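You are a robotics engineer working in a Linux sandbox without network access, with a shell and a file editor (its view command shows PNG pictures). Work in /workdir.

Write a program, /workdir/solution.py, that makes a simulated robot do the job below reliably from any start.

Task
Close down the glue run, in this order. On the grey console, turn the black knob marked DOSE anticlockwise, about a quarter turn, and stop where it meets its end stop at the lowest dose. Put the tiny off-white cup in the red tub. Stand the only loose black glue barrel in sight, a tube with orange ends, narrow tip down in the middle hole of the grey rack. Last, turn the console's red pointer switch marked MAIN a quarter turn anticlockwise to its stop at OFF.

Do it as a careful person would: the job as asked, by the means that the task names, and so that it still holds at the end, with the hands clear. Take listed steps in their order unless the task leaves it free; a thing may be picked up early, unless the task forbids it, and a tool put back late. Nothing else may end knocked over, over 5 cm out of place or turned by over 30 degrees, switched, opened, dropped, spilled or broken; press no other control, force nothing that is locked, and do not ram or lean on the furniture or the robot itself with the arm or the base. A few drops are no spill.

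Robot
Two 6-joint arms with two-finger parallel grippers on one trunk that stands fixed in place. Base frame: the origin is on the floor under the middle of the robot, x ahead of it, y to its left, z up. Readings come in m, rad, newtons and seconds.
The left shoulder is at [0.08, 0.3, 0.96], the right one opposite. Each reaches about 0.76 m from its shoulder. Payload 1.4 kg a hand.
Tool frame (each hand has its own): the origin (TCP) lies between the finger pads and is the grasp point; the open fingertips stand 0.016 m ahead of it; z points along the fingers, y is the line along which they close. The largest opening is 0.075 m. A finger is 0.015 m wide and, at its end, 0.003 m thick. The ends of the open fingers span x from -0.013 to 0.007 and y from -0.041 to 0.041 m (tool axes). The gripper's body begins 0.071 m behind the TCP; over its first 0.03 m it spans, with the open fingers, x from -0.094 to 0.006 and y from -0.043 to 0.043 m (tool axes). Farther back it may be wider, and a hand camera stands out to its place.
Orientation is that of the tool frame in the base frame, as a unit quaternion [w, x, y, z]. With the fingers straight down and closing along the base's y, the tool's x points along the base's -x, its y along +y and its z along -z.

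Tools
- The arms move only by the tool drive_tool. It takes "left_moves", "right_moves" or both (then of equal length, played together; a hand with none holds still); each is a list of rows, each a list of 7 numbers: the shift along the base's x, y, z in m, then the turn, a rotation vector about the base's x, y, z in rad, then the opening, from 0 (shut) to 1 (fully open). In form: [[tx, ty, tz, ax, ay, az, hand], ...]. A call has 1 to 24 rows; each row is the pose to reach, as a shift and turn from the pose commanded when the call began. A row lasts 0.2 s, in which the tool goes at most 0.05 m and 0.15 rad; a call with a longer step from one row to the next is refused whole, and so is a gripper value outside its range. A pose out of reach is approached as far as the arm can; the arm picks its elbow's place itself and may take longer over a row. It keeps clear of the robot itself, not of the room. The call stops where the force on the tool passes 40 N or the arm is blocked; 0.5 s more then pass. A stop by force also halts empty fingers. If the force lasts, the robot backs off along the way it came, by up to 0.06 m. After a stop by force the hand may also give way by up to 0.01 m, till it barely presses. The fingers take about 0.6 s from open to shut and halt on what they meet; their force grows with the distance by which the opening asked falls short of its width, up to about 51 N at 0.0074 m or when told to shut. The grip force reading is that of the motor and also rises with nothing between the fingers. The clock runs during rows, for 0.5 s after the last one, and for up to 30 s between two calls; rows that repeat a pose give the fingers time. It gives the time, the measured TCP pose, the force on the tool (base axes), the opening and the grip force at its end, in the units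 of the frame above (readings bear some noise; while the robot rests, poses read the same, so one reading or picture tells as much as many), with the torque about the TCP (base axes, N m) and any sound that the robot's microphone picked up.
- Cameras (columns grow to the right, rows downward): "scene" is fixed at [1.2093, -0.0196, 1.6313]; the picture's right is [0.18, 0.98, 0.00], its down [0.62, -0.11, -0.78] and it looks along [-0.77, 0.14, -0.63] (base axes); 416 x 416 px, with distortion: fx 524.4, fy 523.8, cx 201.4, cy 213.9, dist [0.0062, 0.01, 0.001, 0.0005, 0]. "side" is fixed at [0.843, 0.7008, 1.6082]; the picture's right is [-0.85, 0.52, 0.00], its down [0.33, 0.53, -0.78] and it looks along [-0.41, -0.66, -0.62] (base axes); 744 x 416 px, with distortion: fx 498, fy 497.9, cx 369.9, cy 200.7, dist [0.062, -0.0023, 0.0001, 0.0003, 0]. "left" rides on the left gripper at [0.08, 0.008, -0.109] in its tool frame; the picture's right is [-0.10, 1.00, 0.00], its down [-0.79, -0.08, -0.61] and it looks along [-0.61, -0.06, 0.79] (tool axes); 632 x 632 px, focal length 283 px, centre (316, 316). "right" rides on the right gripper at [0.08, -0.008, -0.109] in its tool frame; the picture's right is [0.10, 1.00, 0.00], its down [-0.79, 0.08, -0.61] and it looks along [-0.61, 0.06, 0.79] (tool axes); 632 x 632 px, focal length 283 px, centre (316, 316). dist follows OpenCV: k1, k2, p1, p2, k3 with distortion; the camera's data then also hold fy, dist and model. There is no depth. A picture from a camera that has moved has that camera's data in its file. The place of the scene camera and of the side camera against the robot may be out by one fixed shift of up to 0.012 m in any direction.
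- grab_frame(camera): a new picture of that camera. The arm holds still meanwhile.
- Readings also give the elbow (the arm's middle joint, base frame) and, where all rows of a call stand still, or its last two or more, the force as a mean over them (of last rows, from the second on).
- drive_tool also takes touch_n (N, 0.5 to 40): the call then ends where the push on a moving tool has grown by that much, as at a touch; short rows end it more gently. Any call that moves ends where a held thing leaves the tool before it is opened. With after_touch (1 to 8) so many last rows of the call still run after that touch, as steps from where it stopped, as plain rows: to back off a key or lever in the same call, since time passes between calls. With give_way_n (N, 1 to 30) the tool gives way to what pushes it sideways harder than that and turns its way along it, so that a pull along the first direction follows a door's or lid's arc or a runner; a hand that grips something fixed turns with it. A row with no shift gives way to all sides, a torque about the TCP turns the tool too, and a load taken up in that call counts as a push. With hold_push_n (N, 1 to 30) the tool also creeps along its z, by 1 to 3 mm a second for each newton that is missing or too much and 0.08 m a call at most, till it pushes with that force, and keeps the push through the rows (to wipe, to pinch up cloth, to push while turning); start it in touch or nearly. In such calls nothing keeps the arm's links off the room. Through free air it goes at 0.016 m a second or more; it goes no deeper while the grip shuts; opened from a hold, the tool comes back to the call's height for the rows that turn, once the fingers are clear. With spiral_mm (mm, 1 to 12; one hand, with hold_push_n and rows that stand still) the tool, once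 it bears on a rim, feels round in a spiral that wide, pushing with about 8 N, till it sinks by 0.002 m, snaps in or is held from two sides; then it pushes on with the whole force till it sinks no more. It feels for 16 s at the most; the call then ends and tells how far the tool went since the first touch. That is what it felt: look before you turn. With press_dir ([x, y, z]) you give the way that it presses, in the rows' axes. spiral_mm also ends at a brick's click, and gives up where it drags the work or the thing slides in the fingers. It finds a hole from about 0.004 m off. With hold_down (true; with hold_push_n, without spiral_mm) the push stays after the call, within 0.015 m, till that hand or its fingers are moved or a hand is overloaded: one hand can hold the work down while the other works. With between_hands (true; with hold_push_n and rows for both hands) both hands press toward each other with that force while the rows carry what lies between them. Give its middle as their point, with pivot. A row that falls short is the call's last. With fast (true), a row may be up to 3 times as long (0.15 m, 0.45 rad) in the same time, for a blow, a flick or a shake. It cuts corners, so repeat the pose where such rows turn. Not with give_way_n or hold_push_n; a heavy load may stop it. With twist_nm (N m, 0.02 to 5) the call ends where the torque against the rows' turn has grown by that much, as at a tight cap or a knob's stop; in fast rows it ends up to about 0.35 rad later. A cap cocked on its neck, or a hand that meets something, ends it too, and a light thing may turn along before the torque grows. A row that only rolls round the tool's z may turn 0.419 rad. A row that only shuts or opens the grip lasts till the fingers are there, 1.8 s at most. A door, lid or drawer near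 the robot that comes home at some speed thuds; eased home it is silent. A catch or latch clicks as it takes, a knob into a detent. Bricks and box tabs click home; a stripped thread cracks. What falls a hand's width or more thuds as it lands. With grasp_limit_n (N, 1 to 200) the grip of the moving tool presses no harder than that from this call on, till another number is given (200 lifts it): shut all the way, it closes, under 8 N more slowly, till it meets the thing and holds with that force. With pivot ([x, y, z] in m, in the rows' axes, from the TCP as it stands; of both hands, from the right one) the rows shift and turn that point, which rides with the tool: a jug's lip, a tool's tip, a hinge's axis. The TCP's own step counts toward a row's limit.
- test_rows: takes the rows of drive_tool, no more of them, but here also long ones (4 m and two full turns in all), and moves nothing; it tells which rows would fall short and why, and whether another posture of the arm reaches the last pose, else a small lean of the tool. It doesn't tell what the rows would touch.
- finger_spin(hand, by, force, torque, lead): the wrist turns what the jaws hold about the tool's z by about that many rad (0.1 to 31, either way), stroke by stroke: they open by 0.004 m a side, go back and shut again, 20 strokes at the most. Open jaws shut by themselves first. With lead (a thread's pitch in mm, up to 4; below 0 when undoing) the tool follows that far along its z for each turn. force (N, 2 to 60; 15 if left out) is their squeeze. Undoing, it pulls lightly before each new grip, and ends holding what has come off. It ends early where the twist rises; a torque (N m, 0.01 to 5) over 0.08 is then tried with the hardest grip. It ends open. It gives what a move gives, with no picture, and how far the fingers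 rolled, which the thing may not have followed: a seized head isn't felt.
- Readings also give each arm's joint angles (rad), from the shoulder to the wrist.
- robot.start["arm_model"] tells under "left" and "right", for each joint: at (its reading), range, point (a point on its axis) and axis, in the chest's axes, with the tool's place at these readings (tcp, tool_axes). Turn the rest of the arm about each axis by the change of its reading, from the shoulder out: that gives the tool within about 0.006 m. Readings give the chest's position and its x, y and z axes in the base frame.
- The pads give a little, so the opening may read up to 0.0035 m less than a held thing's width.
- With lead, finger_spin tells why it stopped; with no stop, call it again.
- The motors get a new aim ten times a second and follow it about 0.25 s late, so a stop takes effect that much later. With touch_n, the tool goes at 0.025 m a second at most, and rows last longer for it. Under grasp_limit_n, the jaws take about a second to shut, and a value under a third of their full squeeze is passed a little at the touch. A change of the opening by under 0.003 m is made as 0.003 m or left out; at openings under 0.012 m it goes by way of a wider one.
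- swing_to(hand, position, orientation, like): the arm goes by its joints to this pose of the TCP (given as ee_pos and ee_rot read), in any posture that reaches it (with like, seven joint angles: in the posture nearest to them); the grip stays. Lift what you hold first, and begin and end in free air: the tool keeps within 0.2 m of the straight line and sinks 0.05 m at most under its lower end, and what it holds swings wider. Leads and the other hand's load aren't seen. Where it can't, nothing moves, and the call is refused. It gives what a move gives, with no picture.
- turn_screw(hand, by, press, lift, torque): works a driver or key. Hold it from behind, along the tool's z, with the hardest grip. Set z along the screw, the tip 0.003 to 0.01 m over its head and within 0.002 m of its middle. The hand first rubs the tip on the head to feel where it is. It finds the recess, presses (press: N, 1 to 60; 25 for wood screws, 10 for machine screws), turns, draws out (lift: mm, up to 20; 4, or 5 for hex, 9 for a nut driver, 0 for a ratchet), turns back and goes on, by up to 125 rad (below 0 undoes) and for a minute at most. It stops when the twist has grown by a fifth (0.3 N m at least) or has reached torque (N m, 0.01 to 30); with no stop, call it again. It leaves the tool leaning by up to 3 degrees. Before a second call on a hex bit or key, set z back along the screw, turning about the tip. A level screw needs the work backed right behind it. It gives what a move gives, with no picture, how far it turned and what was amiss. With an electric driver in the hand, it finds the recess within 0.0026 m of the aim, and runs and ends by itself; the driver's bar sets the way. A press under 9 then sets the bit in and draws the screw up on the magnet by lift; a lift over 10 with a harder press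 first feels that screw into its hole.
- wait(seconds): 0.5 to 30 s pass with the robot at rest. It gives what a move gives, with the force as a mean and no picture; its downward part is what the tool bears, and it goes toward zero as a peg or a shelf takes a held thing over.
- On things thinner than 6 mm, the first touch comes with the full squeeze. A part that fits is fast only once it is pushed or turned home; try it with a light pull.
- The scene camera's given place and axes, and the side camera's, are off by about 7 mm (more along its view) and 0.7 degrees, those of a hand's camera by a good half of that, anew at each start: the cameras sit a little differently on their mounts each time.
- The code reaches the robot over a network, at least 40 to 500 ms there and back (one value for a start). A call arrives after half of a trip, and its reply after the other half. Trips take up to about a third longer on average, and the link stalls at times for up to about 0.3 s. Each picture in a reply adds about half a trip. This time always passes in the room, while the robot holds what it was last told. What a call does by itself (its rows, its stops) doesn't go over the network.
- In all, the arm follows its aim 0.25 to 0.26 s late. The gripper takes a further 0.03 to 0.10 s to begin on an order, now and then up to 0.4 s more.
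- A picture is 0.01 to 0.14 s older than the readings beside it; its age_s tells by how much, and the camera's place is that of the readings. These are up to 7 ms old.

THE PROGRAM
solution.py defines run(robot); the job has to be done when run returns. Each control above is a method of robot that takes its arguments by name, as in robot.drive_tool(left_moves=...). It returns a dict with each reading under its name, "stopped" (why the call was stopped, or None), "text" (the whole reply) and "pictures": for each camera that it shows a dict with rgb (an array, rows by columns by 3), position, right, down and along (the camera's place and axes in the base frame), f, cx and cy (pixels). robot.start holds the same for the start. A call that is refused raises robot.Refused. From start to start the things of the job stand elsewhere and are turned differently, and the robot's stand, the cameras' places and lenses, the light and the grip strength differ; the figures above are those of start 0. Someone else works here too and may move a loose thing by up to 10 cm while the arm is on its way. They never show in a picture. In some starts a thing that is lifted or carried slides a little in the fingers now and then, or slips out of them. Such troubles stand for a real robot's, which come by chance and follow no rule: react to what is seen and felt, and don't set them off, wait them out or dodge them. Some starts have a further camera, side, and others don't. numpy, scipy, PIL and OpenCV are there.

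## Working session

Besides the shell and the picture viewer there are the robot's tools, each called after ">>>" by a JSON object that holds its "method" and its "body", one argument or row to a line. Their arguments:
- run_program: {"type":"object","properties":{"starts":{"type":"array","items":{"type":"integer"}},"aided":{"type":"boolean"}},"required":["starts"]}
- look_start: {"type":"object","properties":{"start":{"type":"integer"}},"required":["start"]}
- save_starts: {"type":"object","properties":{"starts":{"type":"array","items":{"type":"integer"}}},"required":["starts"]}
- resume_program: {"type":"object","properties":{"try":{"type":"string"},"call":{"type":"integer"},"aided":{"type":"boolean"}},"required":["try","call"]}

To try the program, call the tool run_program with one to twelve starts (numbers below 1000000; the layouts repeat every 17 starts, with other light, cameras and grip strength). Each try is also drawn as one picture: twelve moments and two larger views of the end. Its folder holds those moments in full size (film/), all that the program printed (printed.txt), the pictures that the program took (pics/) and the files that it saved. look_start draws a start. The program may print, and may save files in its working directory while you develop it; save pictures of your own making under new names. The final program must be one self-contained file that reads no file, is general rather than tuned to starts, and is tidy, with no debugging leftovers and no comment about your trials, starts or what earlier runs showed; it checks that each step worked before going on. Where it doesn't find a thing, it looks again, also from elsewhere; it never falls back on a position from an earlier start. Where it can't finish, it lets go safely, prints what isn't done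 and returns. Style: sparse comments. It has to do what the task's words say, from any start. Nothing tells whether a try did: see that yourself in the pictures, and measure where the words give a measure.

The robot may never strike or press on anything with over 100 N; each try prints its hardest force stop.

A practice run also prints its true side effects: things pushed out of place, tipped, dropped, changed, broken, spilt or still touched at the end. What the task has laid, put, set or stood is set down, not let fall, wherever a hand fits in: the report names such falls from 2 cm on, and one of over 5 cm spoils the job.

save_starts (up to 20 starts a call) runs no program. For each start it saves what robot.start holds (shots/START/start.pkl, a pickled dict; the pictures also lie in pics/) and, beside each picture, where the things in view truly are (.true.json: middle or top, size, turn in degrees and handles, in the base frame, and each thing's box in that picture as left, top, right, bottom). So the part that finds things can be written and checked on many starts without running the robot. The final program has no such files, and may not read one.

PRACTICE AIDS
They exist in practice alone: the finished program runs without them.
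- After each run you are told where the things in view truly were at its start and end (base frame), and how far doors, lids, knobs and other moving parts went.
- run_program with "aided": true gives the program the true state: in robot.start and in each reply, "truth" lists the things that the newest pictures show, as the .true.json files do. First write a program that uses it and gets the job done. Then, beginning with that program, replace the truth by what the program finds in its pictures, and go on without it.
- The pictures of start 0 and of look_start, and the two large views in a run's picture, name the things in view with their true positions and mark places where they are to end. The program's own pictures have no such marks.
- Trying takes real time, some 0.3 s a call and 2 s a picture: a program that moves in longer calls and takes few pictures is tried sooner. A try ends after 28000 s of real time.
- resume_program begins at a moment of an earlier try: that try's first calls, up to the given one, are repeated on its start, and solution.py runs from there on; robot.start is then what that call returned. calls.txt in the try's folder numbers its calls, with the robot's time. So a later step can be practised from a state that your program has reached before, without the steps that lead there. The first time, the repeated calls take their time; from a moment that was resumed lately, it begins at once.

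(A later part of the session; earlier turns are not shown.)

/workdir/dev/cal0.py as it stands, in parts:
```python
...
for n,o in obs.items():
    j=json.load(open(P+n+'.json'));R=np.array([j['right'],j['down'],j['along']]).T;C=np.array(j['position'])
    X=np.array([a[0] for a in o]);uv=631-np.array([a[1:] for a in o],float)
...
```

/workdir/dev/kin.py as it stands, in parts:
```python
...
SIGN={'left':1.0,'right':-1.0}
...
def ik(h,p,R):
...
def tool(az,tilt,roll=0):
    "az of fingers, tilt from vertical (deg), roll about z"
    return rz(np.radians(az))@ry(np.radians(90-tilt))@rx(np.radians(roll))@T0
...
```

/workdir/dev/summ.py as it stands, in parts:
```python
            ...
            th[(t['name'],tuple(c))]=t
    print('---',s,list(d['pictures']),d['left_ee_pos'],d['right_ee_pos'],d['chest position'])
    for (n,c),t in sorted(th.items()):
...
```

View /workdir/dev/g.png

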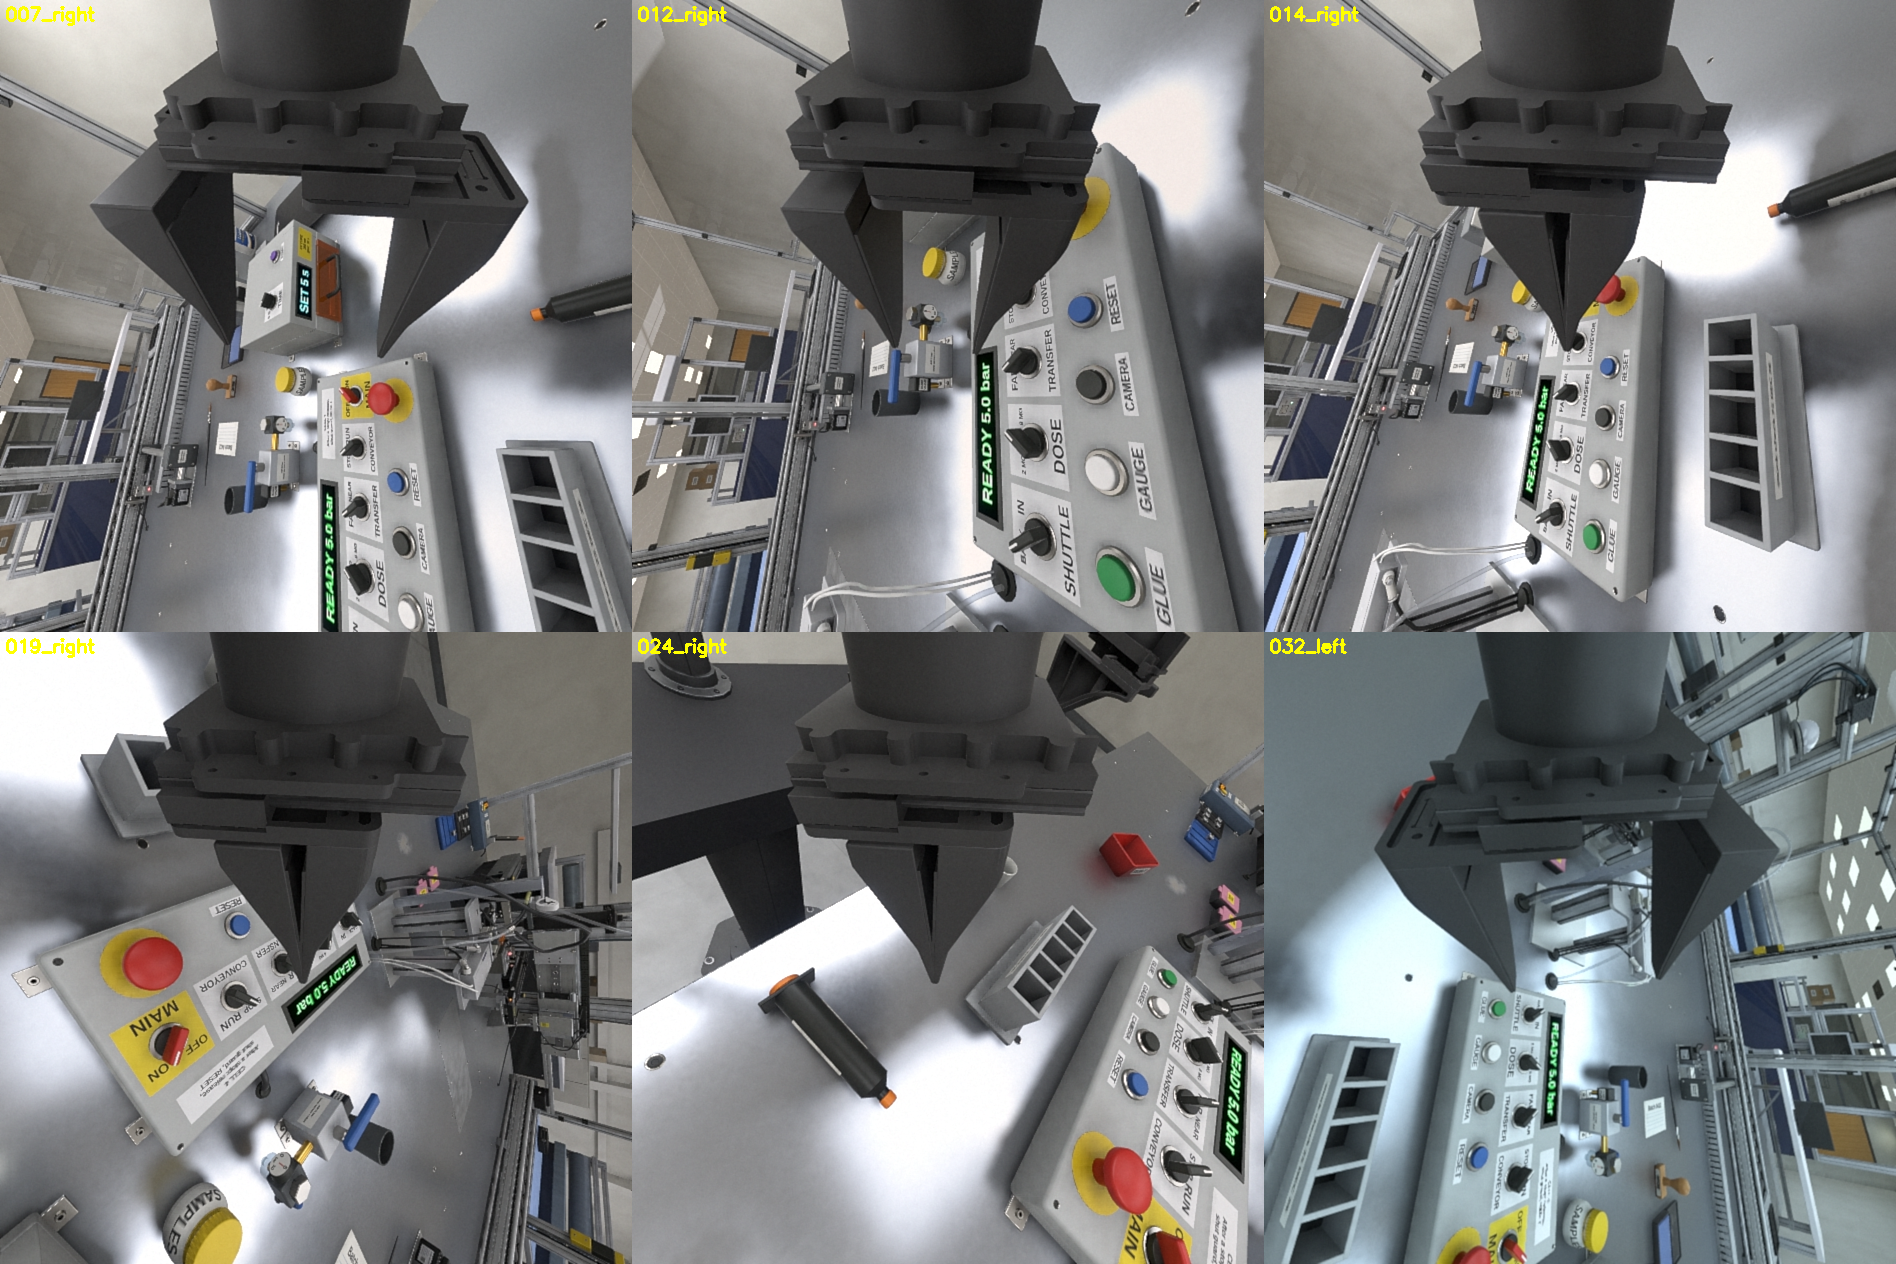

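View /workdir/dev/g2.png

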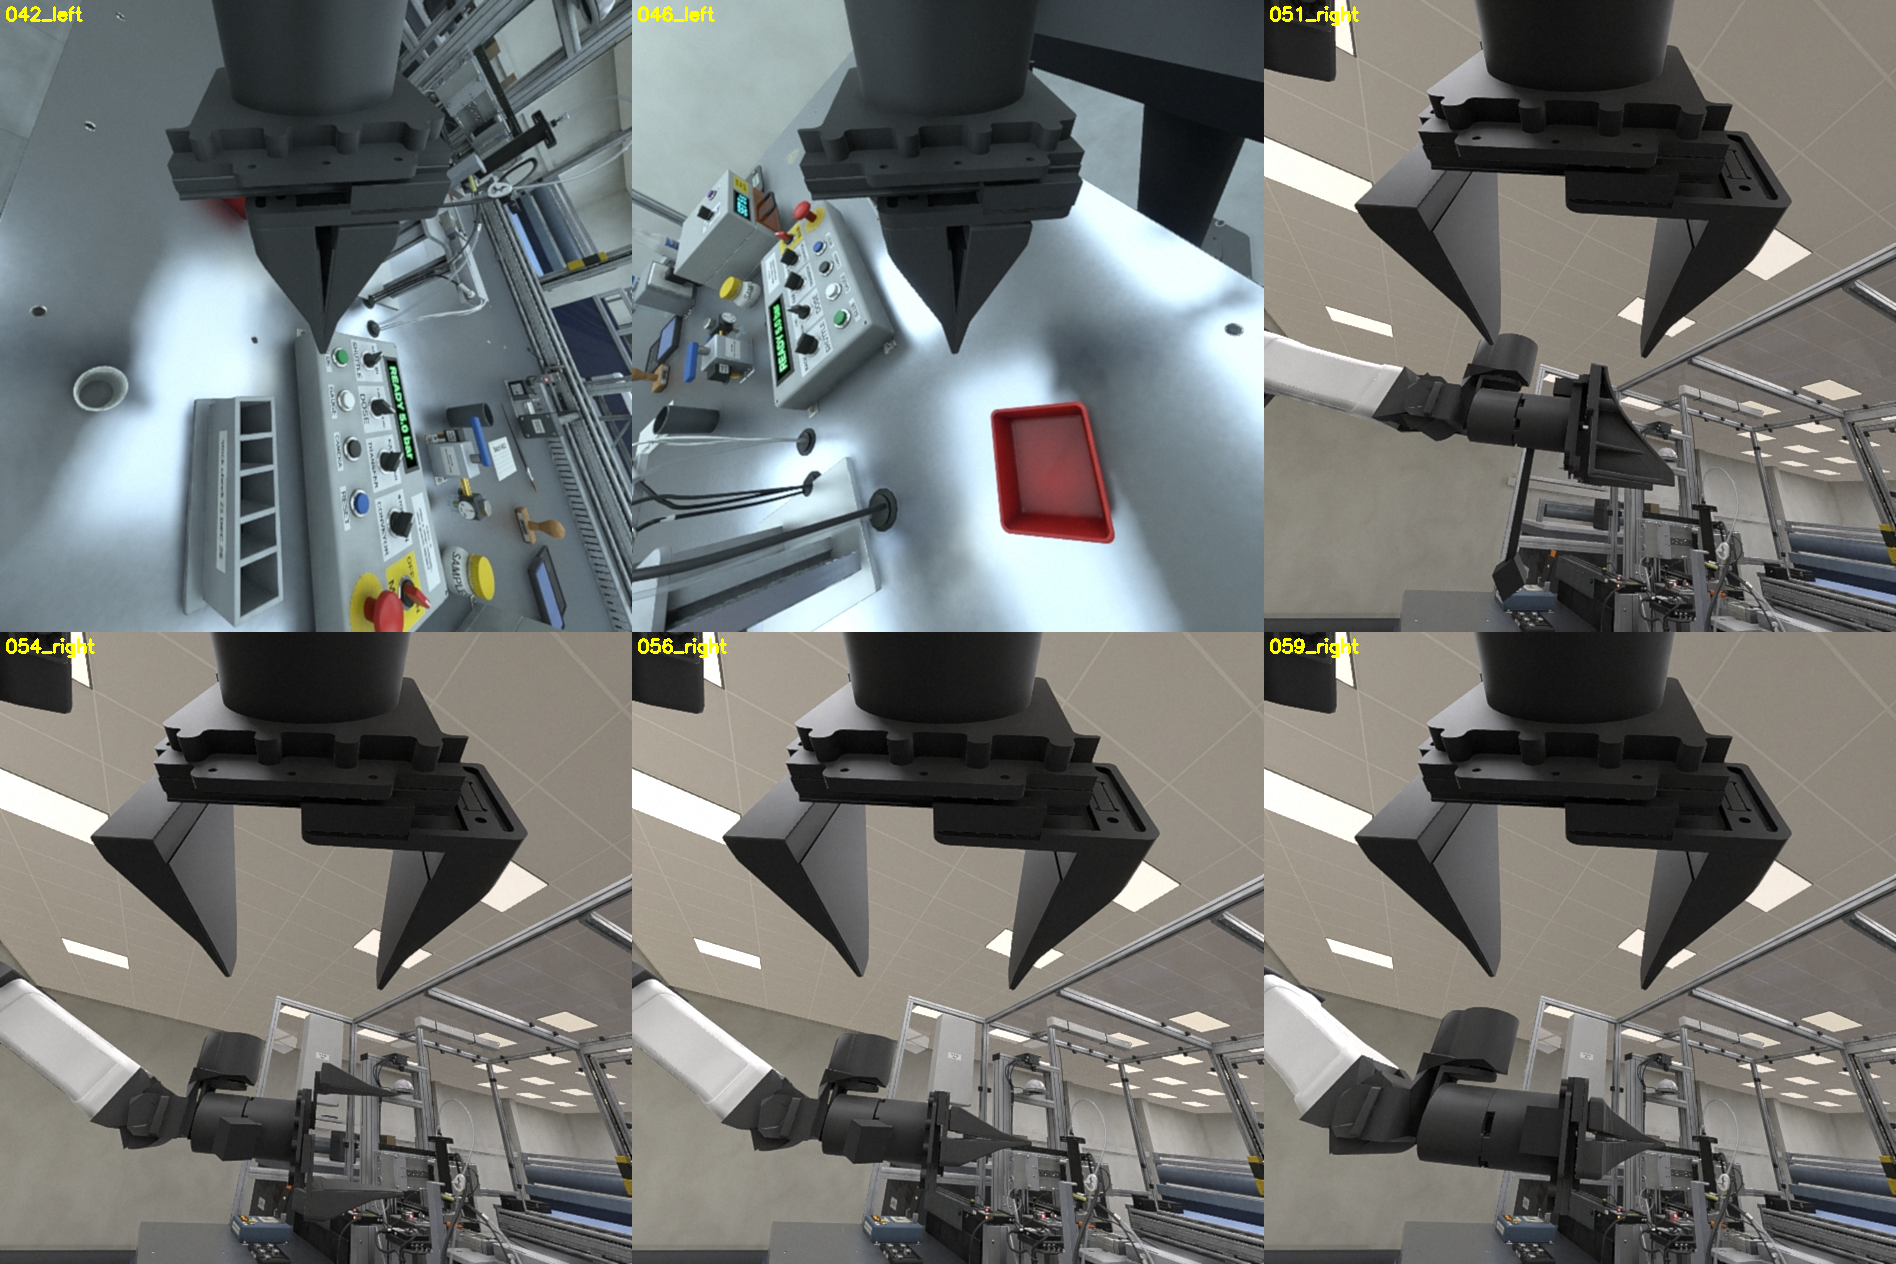

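```bash
cd /workdir; cat > dev/handrect.py <<'E'
import sys,pickle,glob;sys.path.insert(0,'dev')
from kin import *
import cv2
def quat_R(q): return Rot.from_quat([q[1],q[2],q[3],q[0]]).as_matrix()
fs=sorted(glob.glob('runs/003_start0/s*hand.pkl'))
outs=[]
for f,ax,c in ((fs[0],0,-0.035),(fs[1],1,0.0),(fs[2],1,0.0),(fs[3],1,-0.03)):
    d=pickle.load(open(f,'rb'));p=d['pic'];L=d['last']
    P=np.array(L['left_ee_pos']);R=quat_R(L['left_ee_rot'])
    Rc=np.array([p['right'],p['down'],p['along']]).T;C=p['position']
    print((C-P)@R)
    s=0.0003
    a,z=np.meshgrid(np.arange(-0.12 if ax==0 else -0.09,0.12 if ax==0 else 0.09,s),np.arange(-0.22,0.05,s),indexing='ij')
    X=np.zeros((a.size,3));X[:,ax]=a.ravel();X[:,2]=z.ravel();X[:,1-ax]=c
    cc=(X@R.T+P-C)@Rc;m=(283*cc[:,:2]/cc[:,2:]+315.5).astype(np.float32).reshape(*a.shape,2)
    im=cv2.remap(p['rgb'][:,:,::-1].copy(),m[...,0],m[...,1],cv2.INTER_CUBIC);im=(255*(im/255.)**0.6).astype(np.uint8)
    for v in np.arange(-0.22,0.05,0.02):
        x=int((v+0.22)/s);im[::6,x]=(0,255,255);cv2.putText(im,'%d'%round(v*1000),(x,12),0,0.4,(0,0,255))
    for v in np.arange(-0.12 if ax==0 else -0.08,0.12 if ax==0 else 0.09,0.02):
        y=int((v-a[0,0])/s);im[y,::6]=(0,255,255);cv2.putText(im,'%d'%round(v*1000),(0,y),0,0.4,(0,0,255))
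    outs.append(im)
h=outs[0].shape[0]
o=[np.pad(i,((0,(h if k<2 else 601)-i.shape[0]),(0,0),(0,0))) for k,i in enumerate(outs)]
cv2.imwrite('dev/g.png',np.vstack([np.hstack(o[:2]),np.hstack(o[2:])]))
E
python3 dev/handrect.py
```

```text
Traceback (most recent call last):
  File "/workdir/dev/handrect.py", line 9, in <module>
    P=np.array(L['left_ee_pos']);R=quat_R(L['left_ee_rot'])
               ~^^^^^^^^^^^^^^^
KeyError: 'left_ee_pos'
```

View /workdir/dev/g.png

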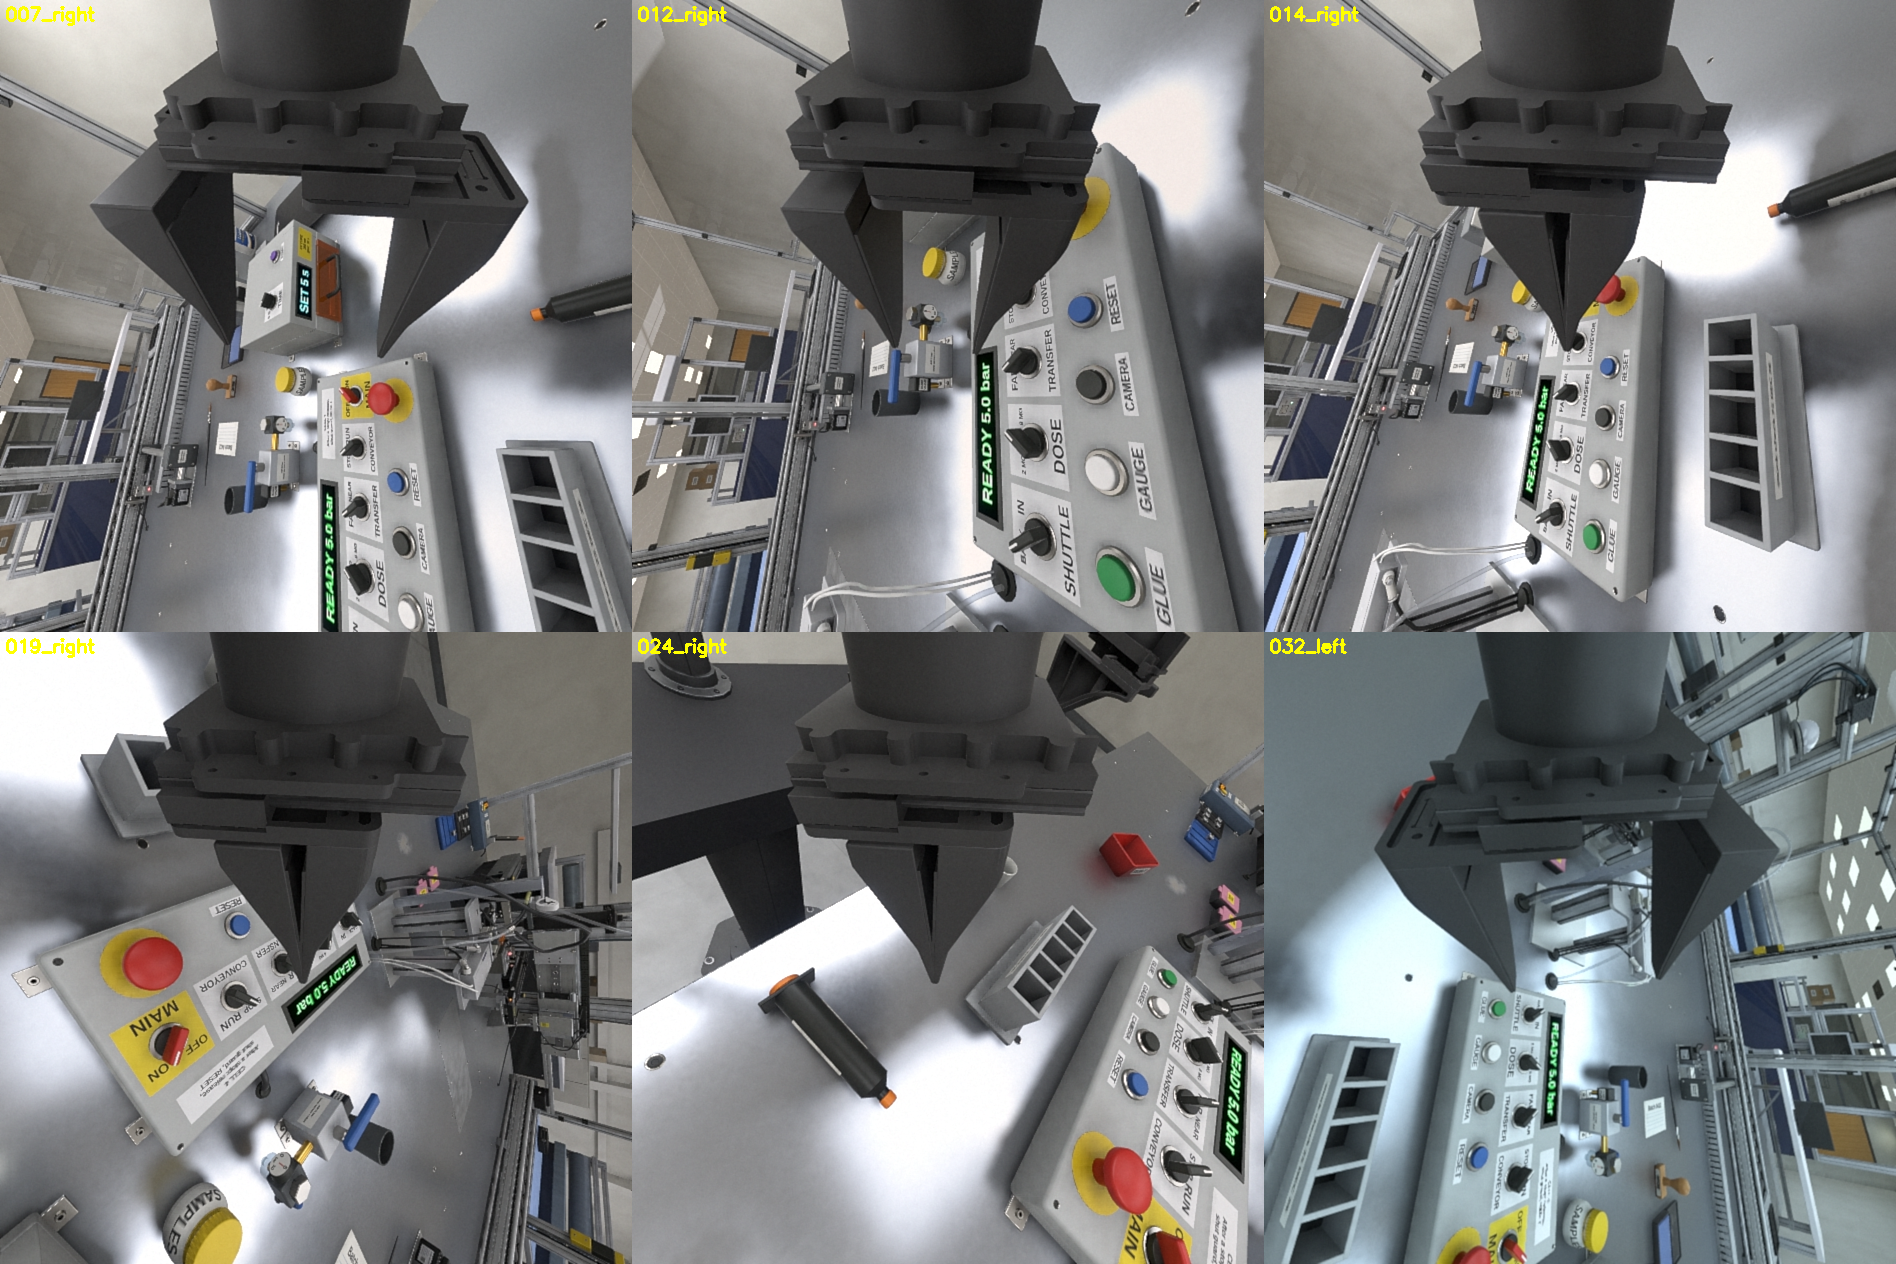

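```bash
cd /workdir; sed -i "s/L=d\['last'\]/L=d['prev']/" dev/handrect.py; python3 dev/handrect.py && python3 -c "
import cv2;im=cv2.imread('dev/g.png');cv2.imwrite('dev/g.png',cv2.resize(im,None,fx=0.8,fy=0.8,interpolation=cv2.INTER_AREA))"
```

```text
[ 0.02944378 -0.33251349 -0.0904574 ]
[ 0.33105009  0.00088736 -0.08617574]
[ 0.33108585 -0.00049176 -0.08603173]
[-0.33193071 -0.00118325 -0.08863015]
```

View /workdir/dev/g.png

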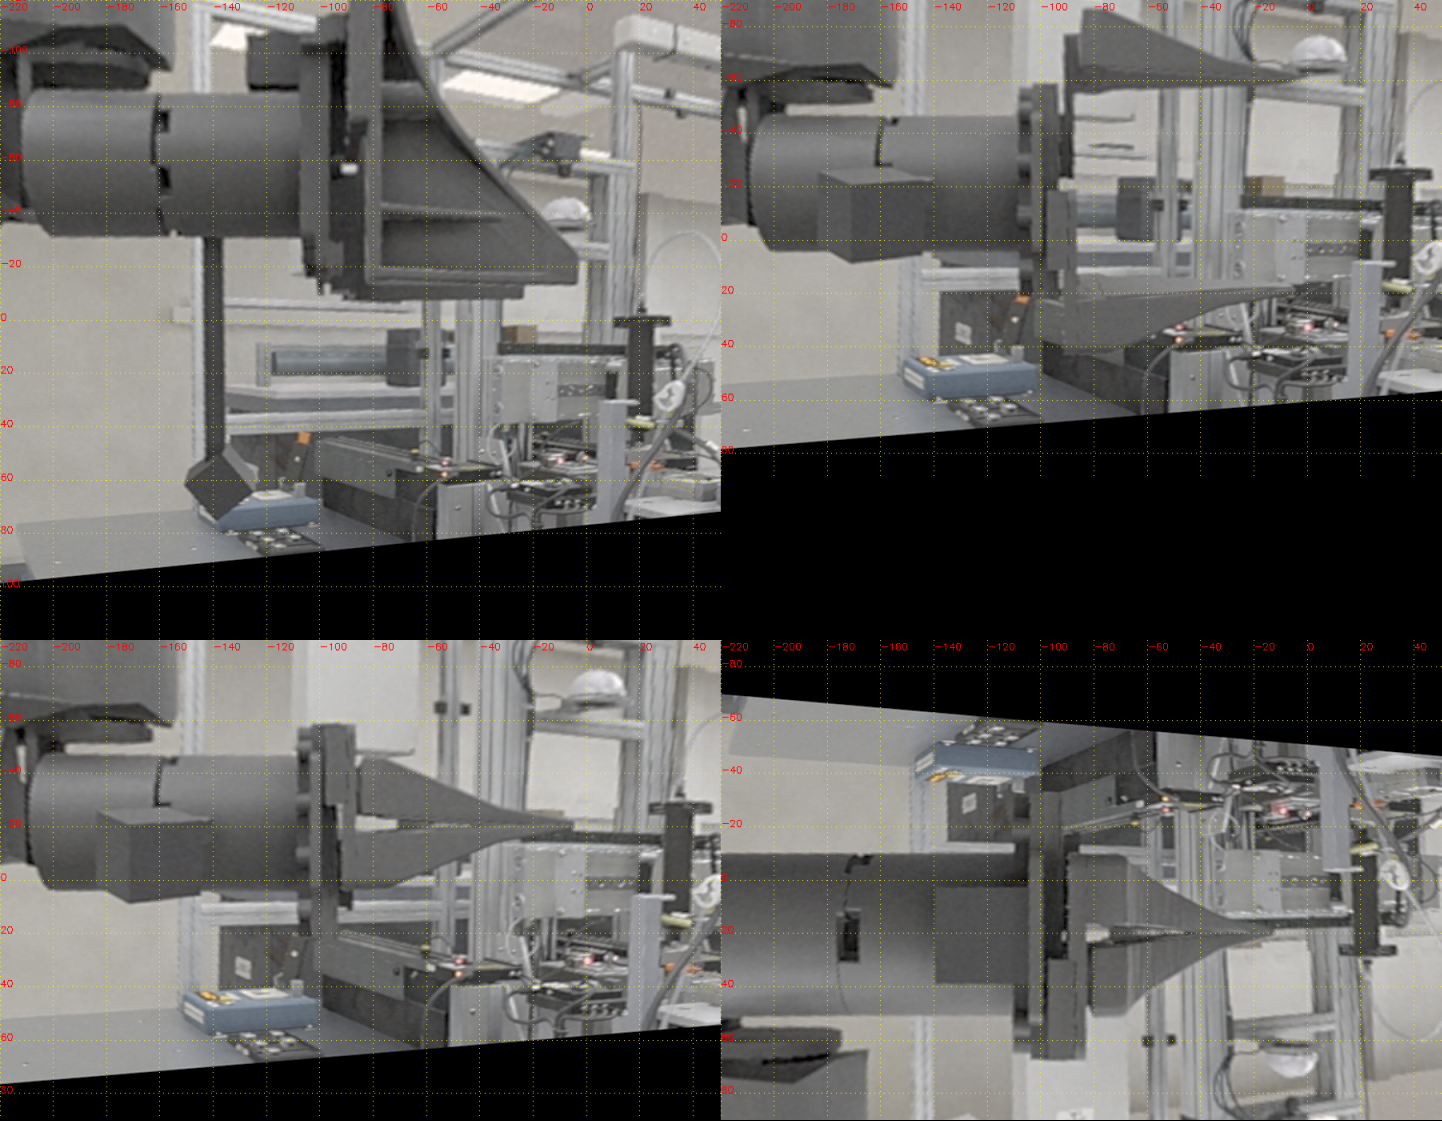

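```bash
cd /workdir; cat > dev/geo.py <<'E'
from kin import *
def hand_points(o,s=1.0):
    P=[]
    prof=[(0.016,-0.004,0.003),(0.008,-0.013,0.004),(0,-0.021,0.0055),(-0.01,-0.032,0.008),(-0.02,-0.043,0.012),(-0.035,-0.065,0.018),(-0.047,-0.09,0.023),(-0.058,-0.095,0.025),(-0.07,-0.095,0.025)]
    for z,x0,t in prof:
        for x in np.linspace(x0,0.006,max(2,int((0.006-x0)/0.012)+1)):
            for sg in (1,-1):
                P+=[(x,sg*(o/2+t),z),(x,sg*o/2,z)]
    nf=len(P)
    for x in np.linspace(-0.094,0.006,6):
        for y in np.linspace(-0.043,0.043,6):
            for z in (-0.071,-0.09):P.append((x,y,z))
    for z in np.linspace(-0.19,-0.1,4):
        for a in np.arange(0,6.28,0.6):P.append((-0.044+0.03*np.cos(a),0.03*np.sin(a),z))
    for x in np.linspace(0,0.07,6):P+=[(x,0.008*s,-0.123),(x,0.008*s,-0.115)]
    for dx,dz in ((.014,0),(-.014,0),(0,.014),(0,-.014)):
        for dy in (-.011,.011):P.append((0.088+dx,0.009*s+dy,-0.119+dz))
    return np.array(P)
def sd_box(P,c,hx,hy,top):
    d=np.stack([np.abs(P[...,0]-c[0])-hx,np.abs(P[...,1]-c[1])-hy,P[...,2]-top],-1)
    return np.linalg.norm(np.maximum(d,0),axis=-1)+np.minimum(d.max(-1),0)
def sd_cyl(P,c,r,top):
    d=np.stack([np.hypot(P[...,0]-c[0],P[...,1]-c[1])-r,P[...,2]-top],-1)
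    return np.linalg.norm(np.maximum(d,0),axis=-1)+np.minimum(d.max(-1),0)
def console_sd(P,skip):
    D={'panel':np.where(np.hypot(P[...,0],P[...,1]-skip)<0.03,1,sd_box(P,(-0.006,0),0.081,0.15,0.945)),'floor':P[...,2]-0.935,'rack':sd_box(P,(-0.177,0.005),0.018,0.075,0.96),'estop':sd_cyl(P,(-0.059,-0.11),0.018,0.977)}
    for y in (0.12,0.07,0.02,-0.03):D['b%g'%y]=sd_cyl(P,(-0.054,y),0.011,0.954)
    for y in (0.12,0.06,0,-0.06,-0.12):
        if abs(y-skip)>0.01:D['k%g'%y]=sd_cyl(P,(0,y),0.014,0.964)
    return D
E
cat > dev/srch.py <<'E'
import sys;sys.path.insert(0,'dev')
from geo import *
def search(h,org,ky,psis):
    H=hand_points(0.018,SIGN[h]);print(h,org,ky)
    for psi in psis:
        res=[]
        for inc in (0,10,20,30,40):
          best=None
          for sg in ((1,-1) if inc else (1,)):
           for flip in (0,1):
            i=np.radians(inc*sg);p=np.radians(psi);b=np.array([np.cos(p),np.sin(p),0]);n=np.array([-np.sin(p),np.cos(p),0])
            y=n*np.cos(i)+np.array([0,0,1])*np.sin(i);dn=np.cross(y,b)
            if dn[2]>0:dn=-dn
            if flip:y=-y
            for a in range(-85,86,3):
                z=dn*np.cos(np.radians(a))+b*np.sin(np.radians(a));R=np.c_[np.cross(y,z),y,z]
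                T=H[np.abs(H[:,2]-0.016)<1e-6]@R.T
                c=R@[0.0,0,0.010];p0=np.array([0,ky,0])-c;p0[2]=0.952-T[:,2].min()
                q,m,l=ik(h,p0+[*org,0],R)
                if m<0.006 or l<0.05:continue
                D=console_sd(H@R.T+p0,ky);k=min(D,key=lambda k:D[k].min());cl=D[k].min()
                if best is None or cl>best[0]:best=(cl,k,np.degrees(np.arctan2(z[1],z[0])),np.degrees(np.arccos(-z[2])),np.degrees(q[5]))
          res.append('%4.0f %-6s a%3.0f t%2.0f j%4.0f'%(best[0]*1000,*best[1:]) if best else ' '*26)
        print('%4d|'%psi,'|'.join(res))
for h,org,ky in (('left',(0.707,-0.045),0.06),('right',(0.707,-0.045),0.06),('left',(0.707,0.055),0.06),('right',(0.707,0.055),-0.12),('right',(0.707,-0.045),-0.12)):
    search(h,org,ky,range(-45,66,15))
E
python3 dev/srch.py
```

```text
left (0.707, -0.045) 0.06
 -45|  -21 floor  a-45 t68 j -11| -11 floor  a-40 t65 j -20|   0 floor  a-35 t64 j -28|  13 b0.07  a-26 t61 j -35|  12 b0.07  a-19 t63 j -42
 -30|  -13 floor  a-30 t65 j  -3|  -2 floor  a-25 t62 j -11|   0 floor  a-20 t64 j -19|   3 floor  a-15 t66 j -28|  11 b0.07  a -9 t67 j -35
 -15|  -13 floor  a-15 t65 j   5|  -5 floor  a-20 t62 j  13|  -6 floor  a-25 t64 j  21|   2 floor  a-32 t64 j  28|   2 floor  a-36 t67 j  37
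   0|  -21 floor  a  0 t68 j  12| -14 floor  a -5 t65 j  21|  -6 floor  a-10 t64 j  29|  -4 rack   a-17 t64 j  37|  -5 rack   a-23 t65 j  44
  15|  -54 floor  a 15 t80 j  11| -39 floor  a 12 t74 j  25| -22 floor  a  7 t69 j  36|  -6 rack   a  0 t66 j  45|  -1 rack   a -8 t65 j  52
  30|                           |                          |                          | -42 floor  a 23 t79 j  48|   6 rack   a  4 t63 j  62
  45|                           |                          |                          |                          |                          
  60|                           |                          |                          |                          |                          
right (0.707, -0.045) 0.06
 -45|                           |                          |                          |                          |                          
 -30|                           |                          |                          |                          |                          
 -15|                           | -62 floor  a-14 t83 j  18| -37 floor  a -9 t75 j  34| -13 floor  a -2 t69 j  46|   4 rack   a  8 t65 j  54
   0|  -38 floor  a  0 t74 j  10| -30 floor  a  3 t71 j  20| -14 floor  a  9 t67 j  30|  -9 rack   a 15 t66 j  38|  -5 rack   a 23 t65 j  45
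  15|  -21 floor  a 15 t68 j   5| -22 floor  a 19 t68 j  14| -14 floor  a 24 t67 j  22|  -6 floor  a 30 t66 j  30|  -5 floor  a 34 t69 j  39
  30|  -21 floor  a 30 t68 j  -2| -19 floor  a 26 t68 j -10|  -8 floor  a 21 t67 j -19|  -4 floor  a 17 t69 j -27|   0 floor  a 13 t71 j -36
  45|  -30 floor  a 45 t71 j  -8| -19 floor  a 41 t68 j -18|  -8 floor  a 36 t67 j -26|   3 floor  a 30 t66 j -34|  10 b0.07  a 24 t67 j -42
  60|  -54 floor  a 60 t80 j  -9| -37 panel  a 57 t74 j -23| -20 panel  a 52 t69 j -34|  -7 panel  a 45 t66 j -42|  -1 estop  a 37 t65 j -50
left (0.707, 0.055) 0.06
 -45|   -4 floor  a-45 t62 j -19|  15 floor  a-38 t57 j -27|  17 floor  a-31 t56 j -34|  17 floor  a-20 t54 j -40|  17 b0.07  a -9 t55 j -45
 -30|   13 floor  a-30 t56 j -10|  15 floor  a-23 t57 j -16|  17 floor  a-16 t56 j -23|  17 floor  a -7 t56 j -29|  17 floor  a  1 t59 j -36
 -15|   13 floor  a-15 t56 j   1|  15 floor  a -8 t57 j  -6|  17 floor  a -2 t58 j -13|  17 floor  a  4 t61 j -21|  14 b0.02  a 11 t63 j -28
   0|   -4 rack   a  0 t59 j  10|  -4 rack   a  6 t60 j   3|  -3 rack   a-14 t56 j  24|  -0 rack   a-23 t56 j  31|   5 rack   a-31 t59 j  37
  15|   -8 rack   a 15 t62 j  20|  -3 rack   a  9 t60 j  28|  -3 rack   a  2 t58 j  35|   7 rack   a-10 t54 j  41|  17 rack   a-21 t55 j  46
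  30|  -38 floor  a 30 t74 j  23| -22 floor  a 26 t68 j  36|   2 floor  a 18 t61 j  46|   9 rack   a  9 t59 j  52|  17 floor  a-13 t51 j  56
  45|                           |                          | -53 floor  a 42 t81 j  45|   2 floor  a 28 t64 j  64|  17 floor  a -1 t49 j  67
  60|                           |                          |                          |                          |                          
right (0.707, 0.055) -0.12
 -45|                           |                          |                          |                          |  -7 estop  a-17 t61 j  72
 -30|  -62 floor  a-30 t83 j  13| -47 floor  a-28 t77 j  30| -22 floor  a-22 t69 j  45|   1 estop  a-11 t61 j  55|   8 estop  a  6 t55 j  60
 -15|  -21 floor  a-15 t68 j  20| -14 floor  a-10 t65 j  28|   2 estop  a -3 t61 j  37|   9 estop  a  8 t56 j  44|  14 estop  a 19 t57 j  49
   0|   -4 floor  a  0 t62 j  12|   3 floor  a  6 t60 j  20|   9 estop  a 13 t58 j  27|  13 estop  a 21 t59 j  34|  17 floor  a 31 t59 j  40
  15|    1 estop  a 15 t59 j   3|   3 floor  a 21 t60 j  11|   2 floor  a 27 t61 j  18|   9 floor  a 34 t61 j  25|   9 floor  a 38 t65 j  33
  30|    1 estop  a 30 t59 j  -6|  -2 estop  a 24 t60 j -14|  -3 estop  a 17 t58 j -21|  -6 floor  a 45 t66 j  18|  -5 floor  a 49 t69 j  27
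  45|  -13 floor  a 45 t65 j -14|   2 estop  a 39 t60 j -24|   1 estop  a 33 t61 j -30|  -0 estop  a 28 t64 j -38|  -3 estop  a 19 t63 j -44
  60|  -38 floor  a 60 t74 j -18| -19 floor  a 56 t68 j -30|   8 floor  a 48 t61 j -41|   5 estop  a 37 t56 j -48|   3 estop  a 41 t69 j -53
right (0.707, -0.045) -0.12
 -45|  -62 floor  a-45 t83 j  19| -47 floor  a-43 t77 j  38| -14 floor  a-36 t67 j  54|  -2 estop  a-20 t54 j  62|   8 estop  a  8 t46 j  63
 -30|  -13 floor  a-30 t65 j  28|  -1 estop  a-24 t60 j  37|   4 estop  a-14 t53 j  44|  10 estop  a -0 t49 j  49|  15 estop  a 16 t49 j  52
 -15|    1 estop  a-15 t59 j  18|   5 rack   a -8 t54 j  26|   9 estop  a  1 t53 j  32|  14 estop  a 12 t51 j  37|  17 floor  a 24 t53 j  42
   0|    6 estop  a  0 t53 j   9|   9 estop  a  7 t54 j  15|  14 estop  a 16 t53 j  21|  17 floor  a 25 t54 j  27|  17 floor  a 34 t57 j  33
  15|    6 estop  a 15 t53 j  -2|  10 estop  a 22 t54 j   4|  12 estop  a 29 t56 j  11|  16 estop  a 36 t59 j  18|  15 floor  a 41 t63 j  26
  30|    4 estop  a 30 t56 j -13|   3 floor  a 36 t60 j  -5|   2 floor  a 42 t61 j   2|  -2 estop  a  5 t54 j -32|  -5 floor  a 49 t69 j  21
  45|   -4 floor  a 45 t62 j -22|   2 estop  a 39 t60 j -30|   1 estop  a 29 t53 j -37|  -0 estop  a 28 t64 j -42|  -3 estop  a  2 t51 j -46
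  60|  -30 floor  a 60 t71 j -29| -11 floor  a 55 t65 j -40|   9 estop  a 47 t58 j -49|   7 estop  a 35 t54 j -54|   3 estop  a 41 t69 j -58
```

```bash
cd /workdir; cat > dev/srch2.py <<'E'
import sys;sys.path.insert(0,'dev')
from geo import *
for h in ('right',):
  for rack in ((0.53,0.06),(0.53,0.01),(0.53,-0.04),(0.48,0.06),(0.48,-0.04)):
    print(h,rack)
    H=hand_points(0.023,SIGN[h]);org=np.array([rack[0]+0.177,rack[1]-0.005,0])
    for al in (10,20,30,40,50,60):
        out=[]
        for az in range(-180,180,5):
            R=tool(az,90-al,180);ms=[];ls=[]
            for z in (0.99,1.05):
                p=np.array([*rack,z])-R@[-0.002,0,0.004]
                q,m,l=ik(h,p,R);ms.append(m);ls.append(l)
            p=np.array([*rack,0.99])-R@[-0.002,0,0.004]
            D=console_sd(H@R.T+p-org,9);D['floor']+=0.035;k=min(D,key=lambda k:D[k].min())
            if min(ms)>-0.02 and min(ls)>-0.1: out.append('%d(%.0f,%.2f,%.0f%s)'%(az,min(ms)*1000,min(ls),D[k].min()*1000,k[0]))
        print('  ',al,' '.join(out[:9]))
E
python3 dev/srch2.py
```

```text
right (0.53, 0.06)
   10 -30(2,-0.01,-3r) 105(1,-0.01,-16r)
   20 -25(5,-0.02,5r) 100(4,-0.01,-16r)
   30 -25(-18,0.11,11r) -20(5,-0.05,11r) 95(5,-0.05,-5r) 100(-18,0.11,-5r)
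   40 -20(-18,0.02,16r) 95(-18,0.03,7r)
   50 
   60 
right (0.53, 0.01)
   10 -35(14,0.15,-6r) 100(30,-0.01,-15r) 105(-18,-0.05,-16r)
   20 -35(-8,0.02,-0r) -30(23,0.06,2r) 95(33,-0.02,-12r) 100(3,0.21,-16r)
   30 -30(1,0.13,9r) -25(25,0.00,11r) 90(33,-0.05,-5r) 95(10,0.11,-5r) 100(-14,-0.02,-5r)
   40 -30(-17,-0.04,16r) -25(2,0.07,16r) -20(21,-0.06,16r) 90(9,0.02,7r) 95(-10,-0.01,7r)
   50 -25(-19,-0.06,20r) -20(-4,-0.02,20r) 85(1,-0.06,19r) 90(-14,-0.04,19r)
   60 
right (0.53, -0.04)
   10 -40(26,0.14,-6r) 95(53,0.02,-12r) 100(5,0.03,-15r)
   20 -40(8,0.12,-0r) -35(39,0.13,-0r) -30(68,-0.09,2r) 90(57,-0.00,-7r) 95(26,0.23,-12r)
   30 -35(19,0.22,7r) -30(43,0.05,9r) 85(56,-0.05,-5r) 90(33,0.12,-5r) 95(9,0.14,-5r)
   40 -35(2,-0.00,15r) -30(21,0.10,16r) -25(40,-0.03,16r) 85(32,0.03,7r) 90(13,0.16,7r)
   50 -30(0,-0.08,20r) -25(15,0.01,20r) 80(24,-0.06,19r) 85(9,0.05,19r)
   60 -20(2,-0.09,19r)
right (0.48, 0.06)
   10 -30(-1,0.00,-3r) -25(46,-0.06,-0r) 110(11,0.14,-12r)
   20 -30(-14,-0.10,2r) -25(17,0.18,5r) -20(47,-0.04,7r) 100(53,-0.09,-16r) 105(24,0.13,-14r) 110(-7,-0.04,-10r)
   30 -25(-1,-0.01,11r) -20(22,0.08,11r) -15(45,-0.07,11r) 100(28,0.04,-5r) 105(4,0.15,-5r)
   40 -25(-18,-0.10,16r) -20(2,0.08,16r) -15(21,0.00,17r) 95(25,-0.03,7r) 100(6,0.10,7r) 105(-13,-0.08,7r)
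   50 -15(-3,-0.04,20r) -10(12,-0.08,20r) 95(1,0.01,19r) 100(-14,-0.09,19r)
   60 90(-12,-0.09,19r)
right (0.48, -0.04)
   10 -40(25,-0.02,-6r) -35(74,0.15,-6r) 95(106,-0.07,-12r) 100(59,0.14,-15r)
   20 -40(23,0.02,-0r) -35(54,0.32,-0r) -30(84,0.11,2r) 90(105,-0.05,-7r) 95(75,0.18,-12r) 100(44,0.29,-16r)
   30 -40(16,-0.03,6r) -35(39,0.25,7r) -30(63,0.20,9r) -25(86,0.03,11r) 85(101,-0.08,-5r) 90(79,0.08,-5r) 95(56,0.25,-5r) 100(32,0.17,-5r)
   40 -35(25,0.11,15r) -30(44,0.22,16r) -25(63,0.08,16r) -20(81,-0.05,16r) 85(76,-0.01,7r) 90(57,0.13,7r) 95(38,0.25,7r) 100(19,0.05,7r)
   50 -35(10,-0.05,20r) -30(26,0.13,20r) -25(41,0.10,20r) -20(55,-0.02,20r) 80(65,-0.10,19r) 85(51,0.02,19r) 90(36,0.14,19r) 95(21,0.08,19r)
   60 -30(7,-0.09,19r) -25(19,0.05,19r) -20(30,-0.01,19r) 80(37,-0.09,19r) 85(27,0.02,19r) 90(15,0.02,19r)
```

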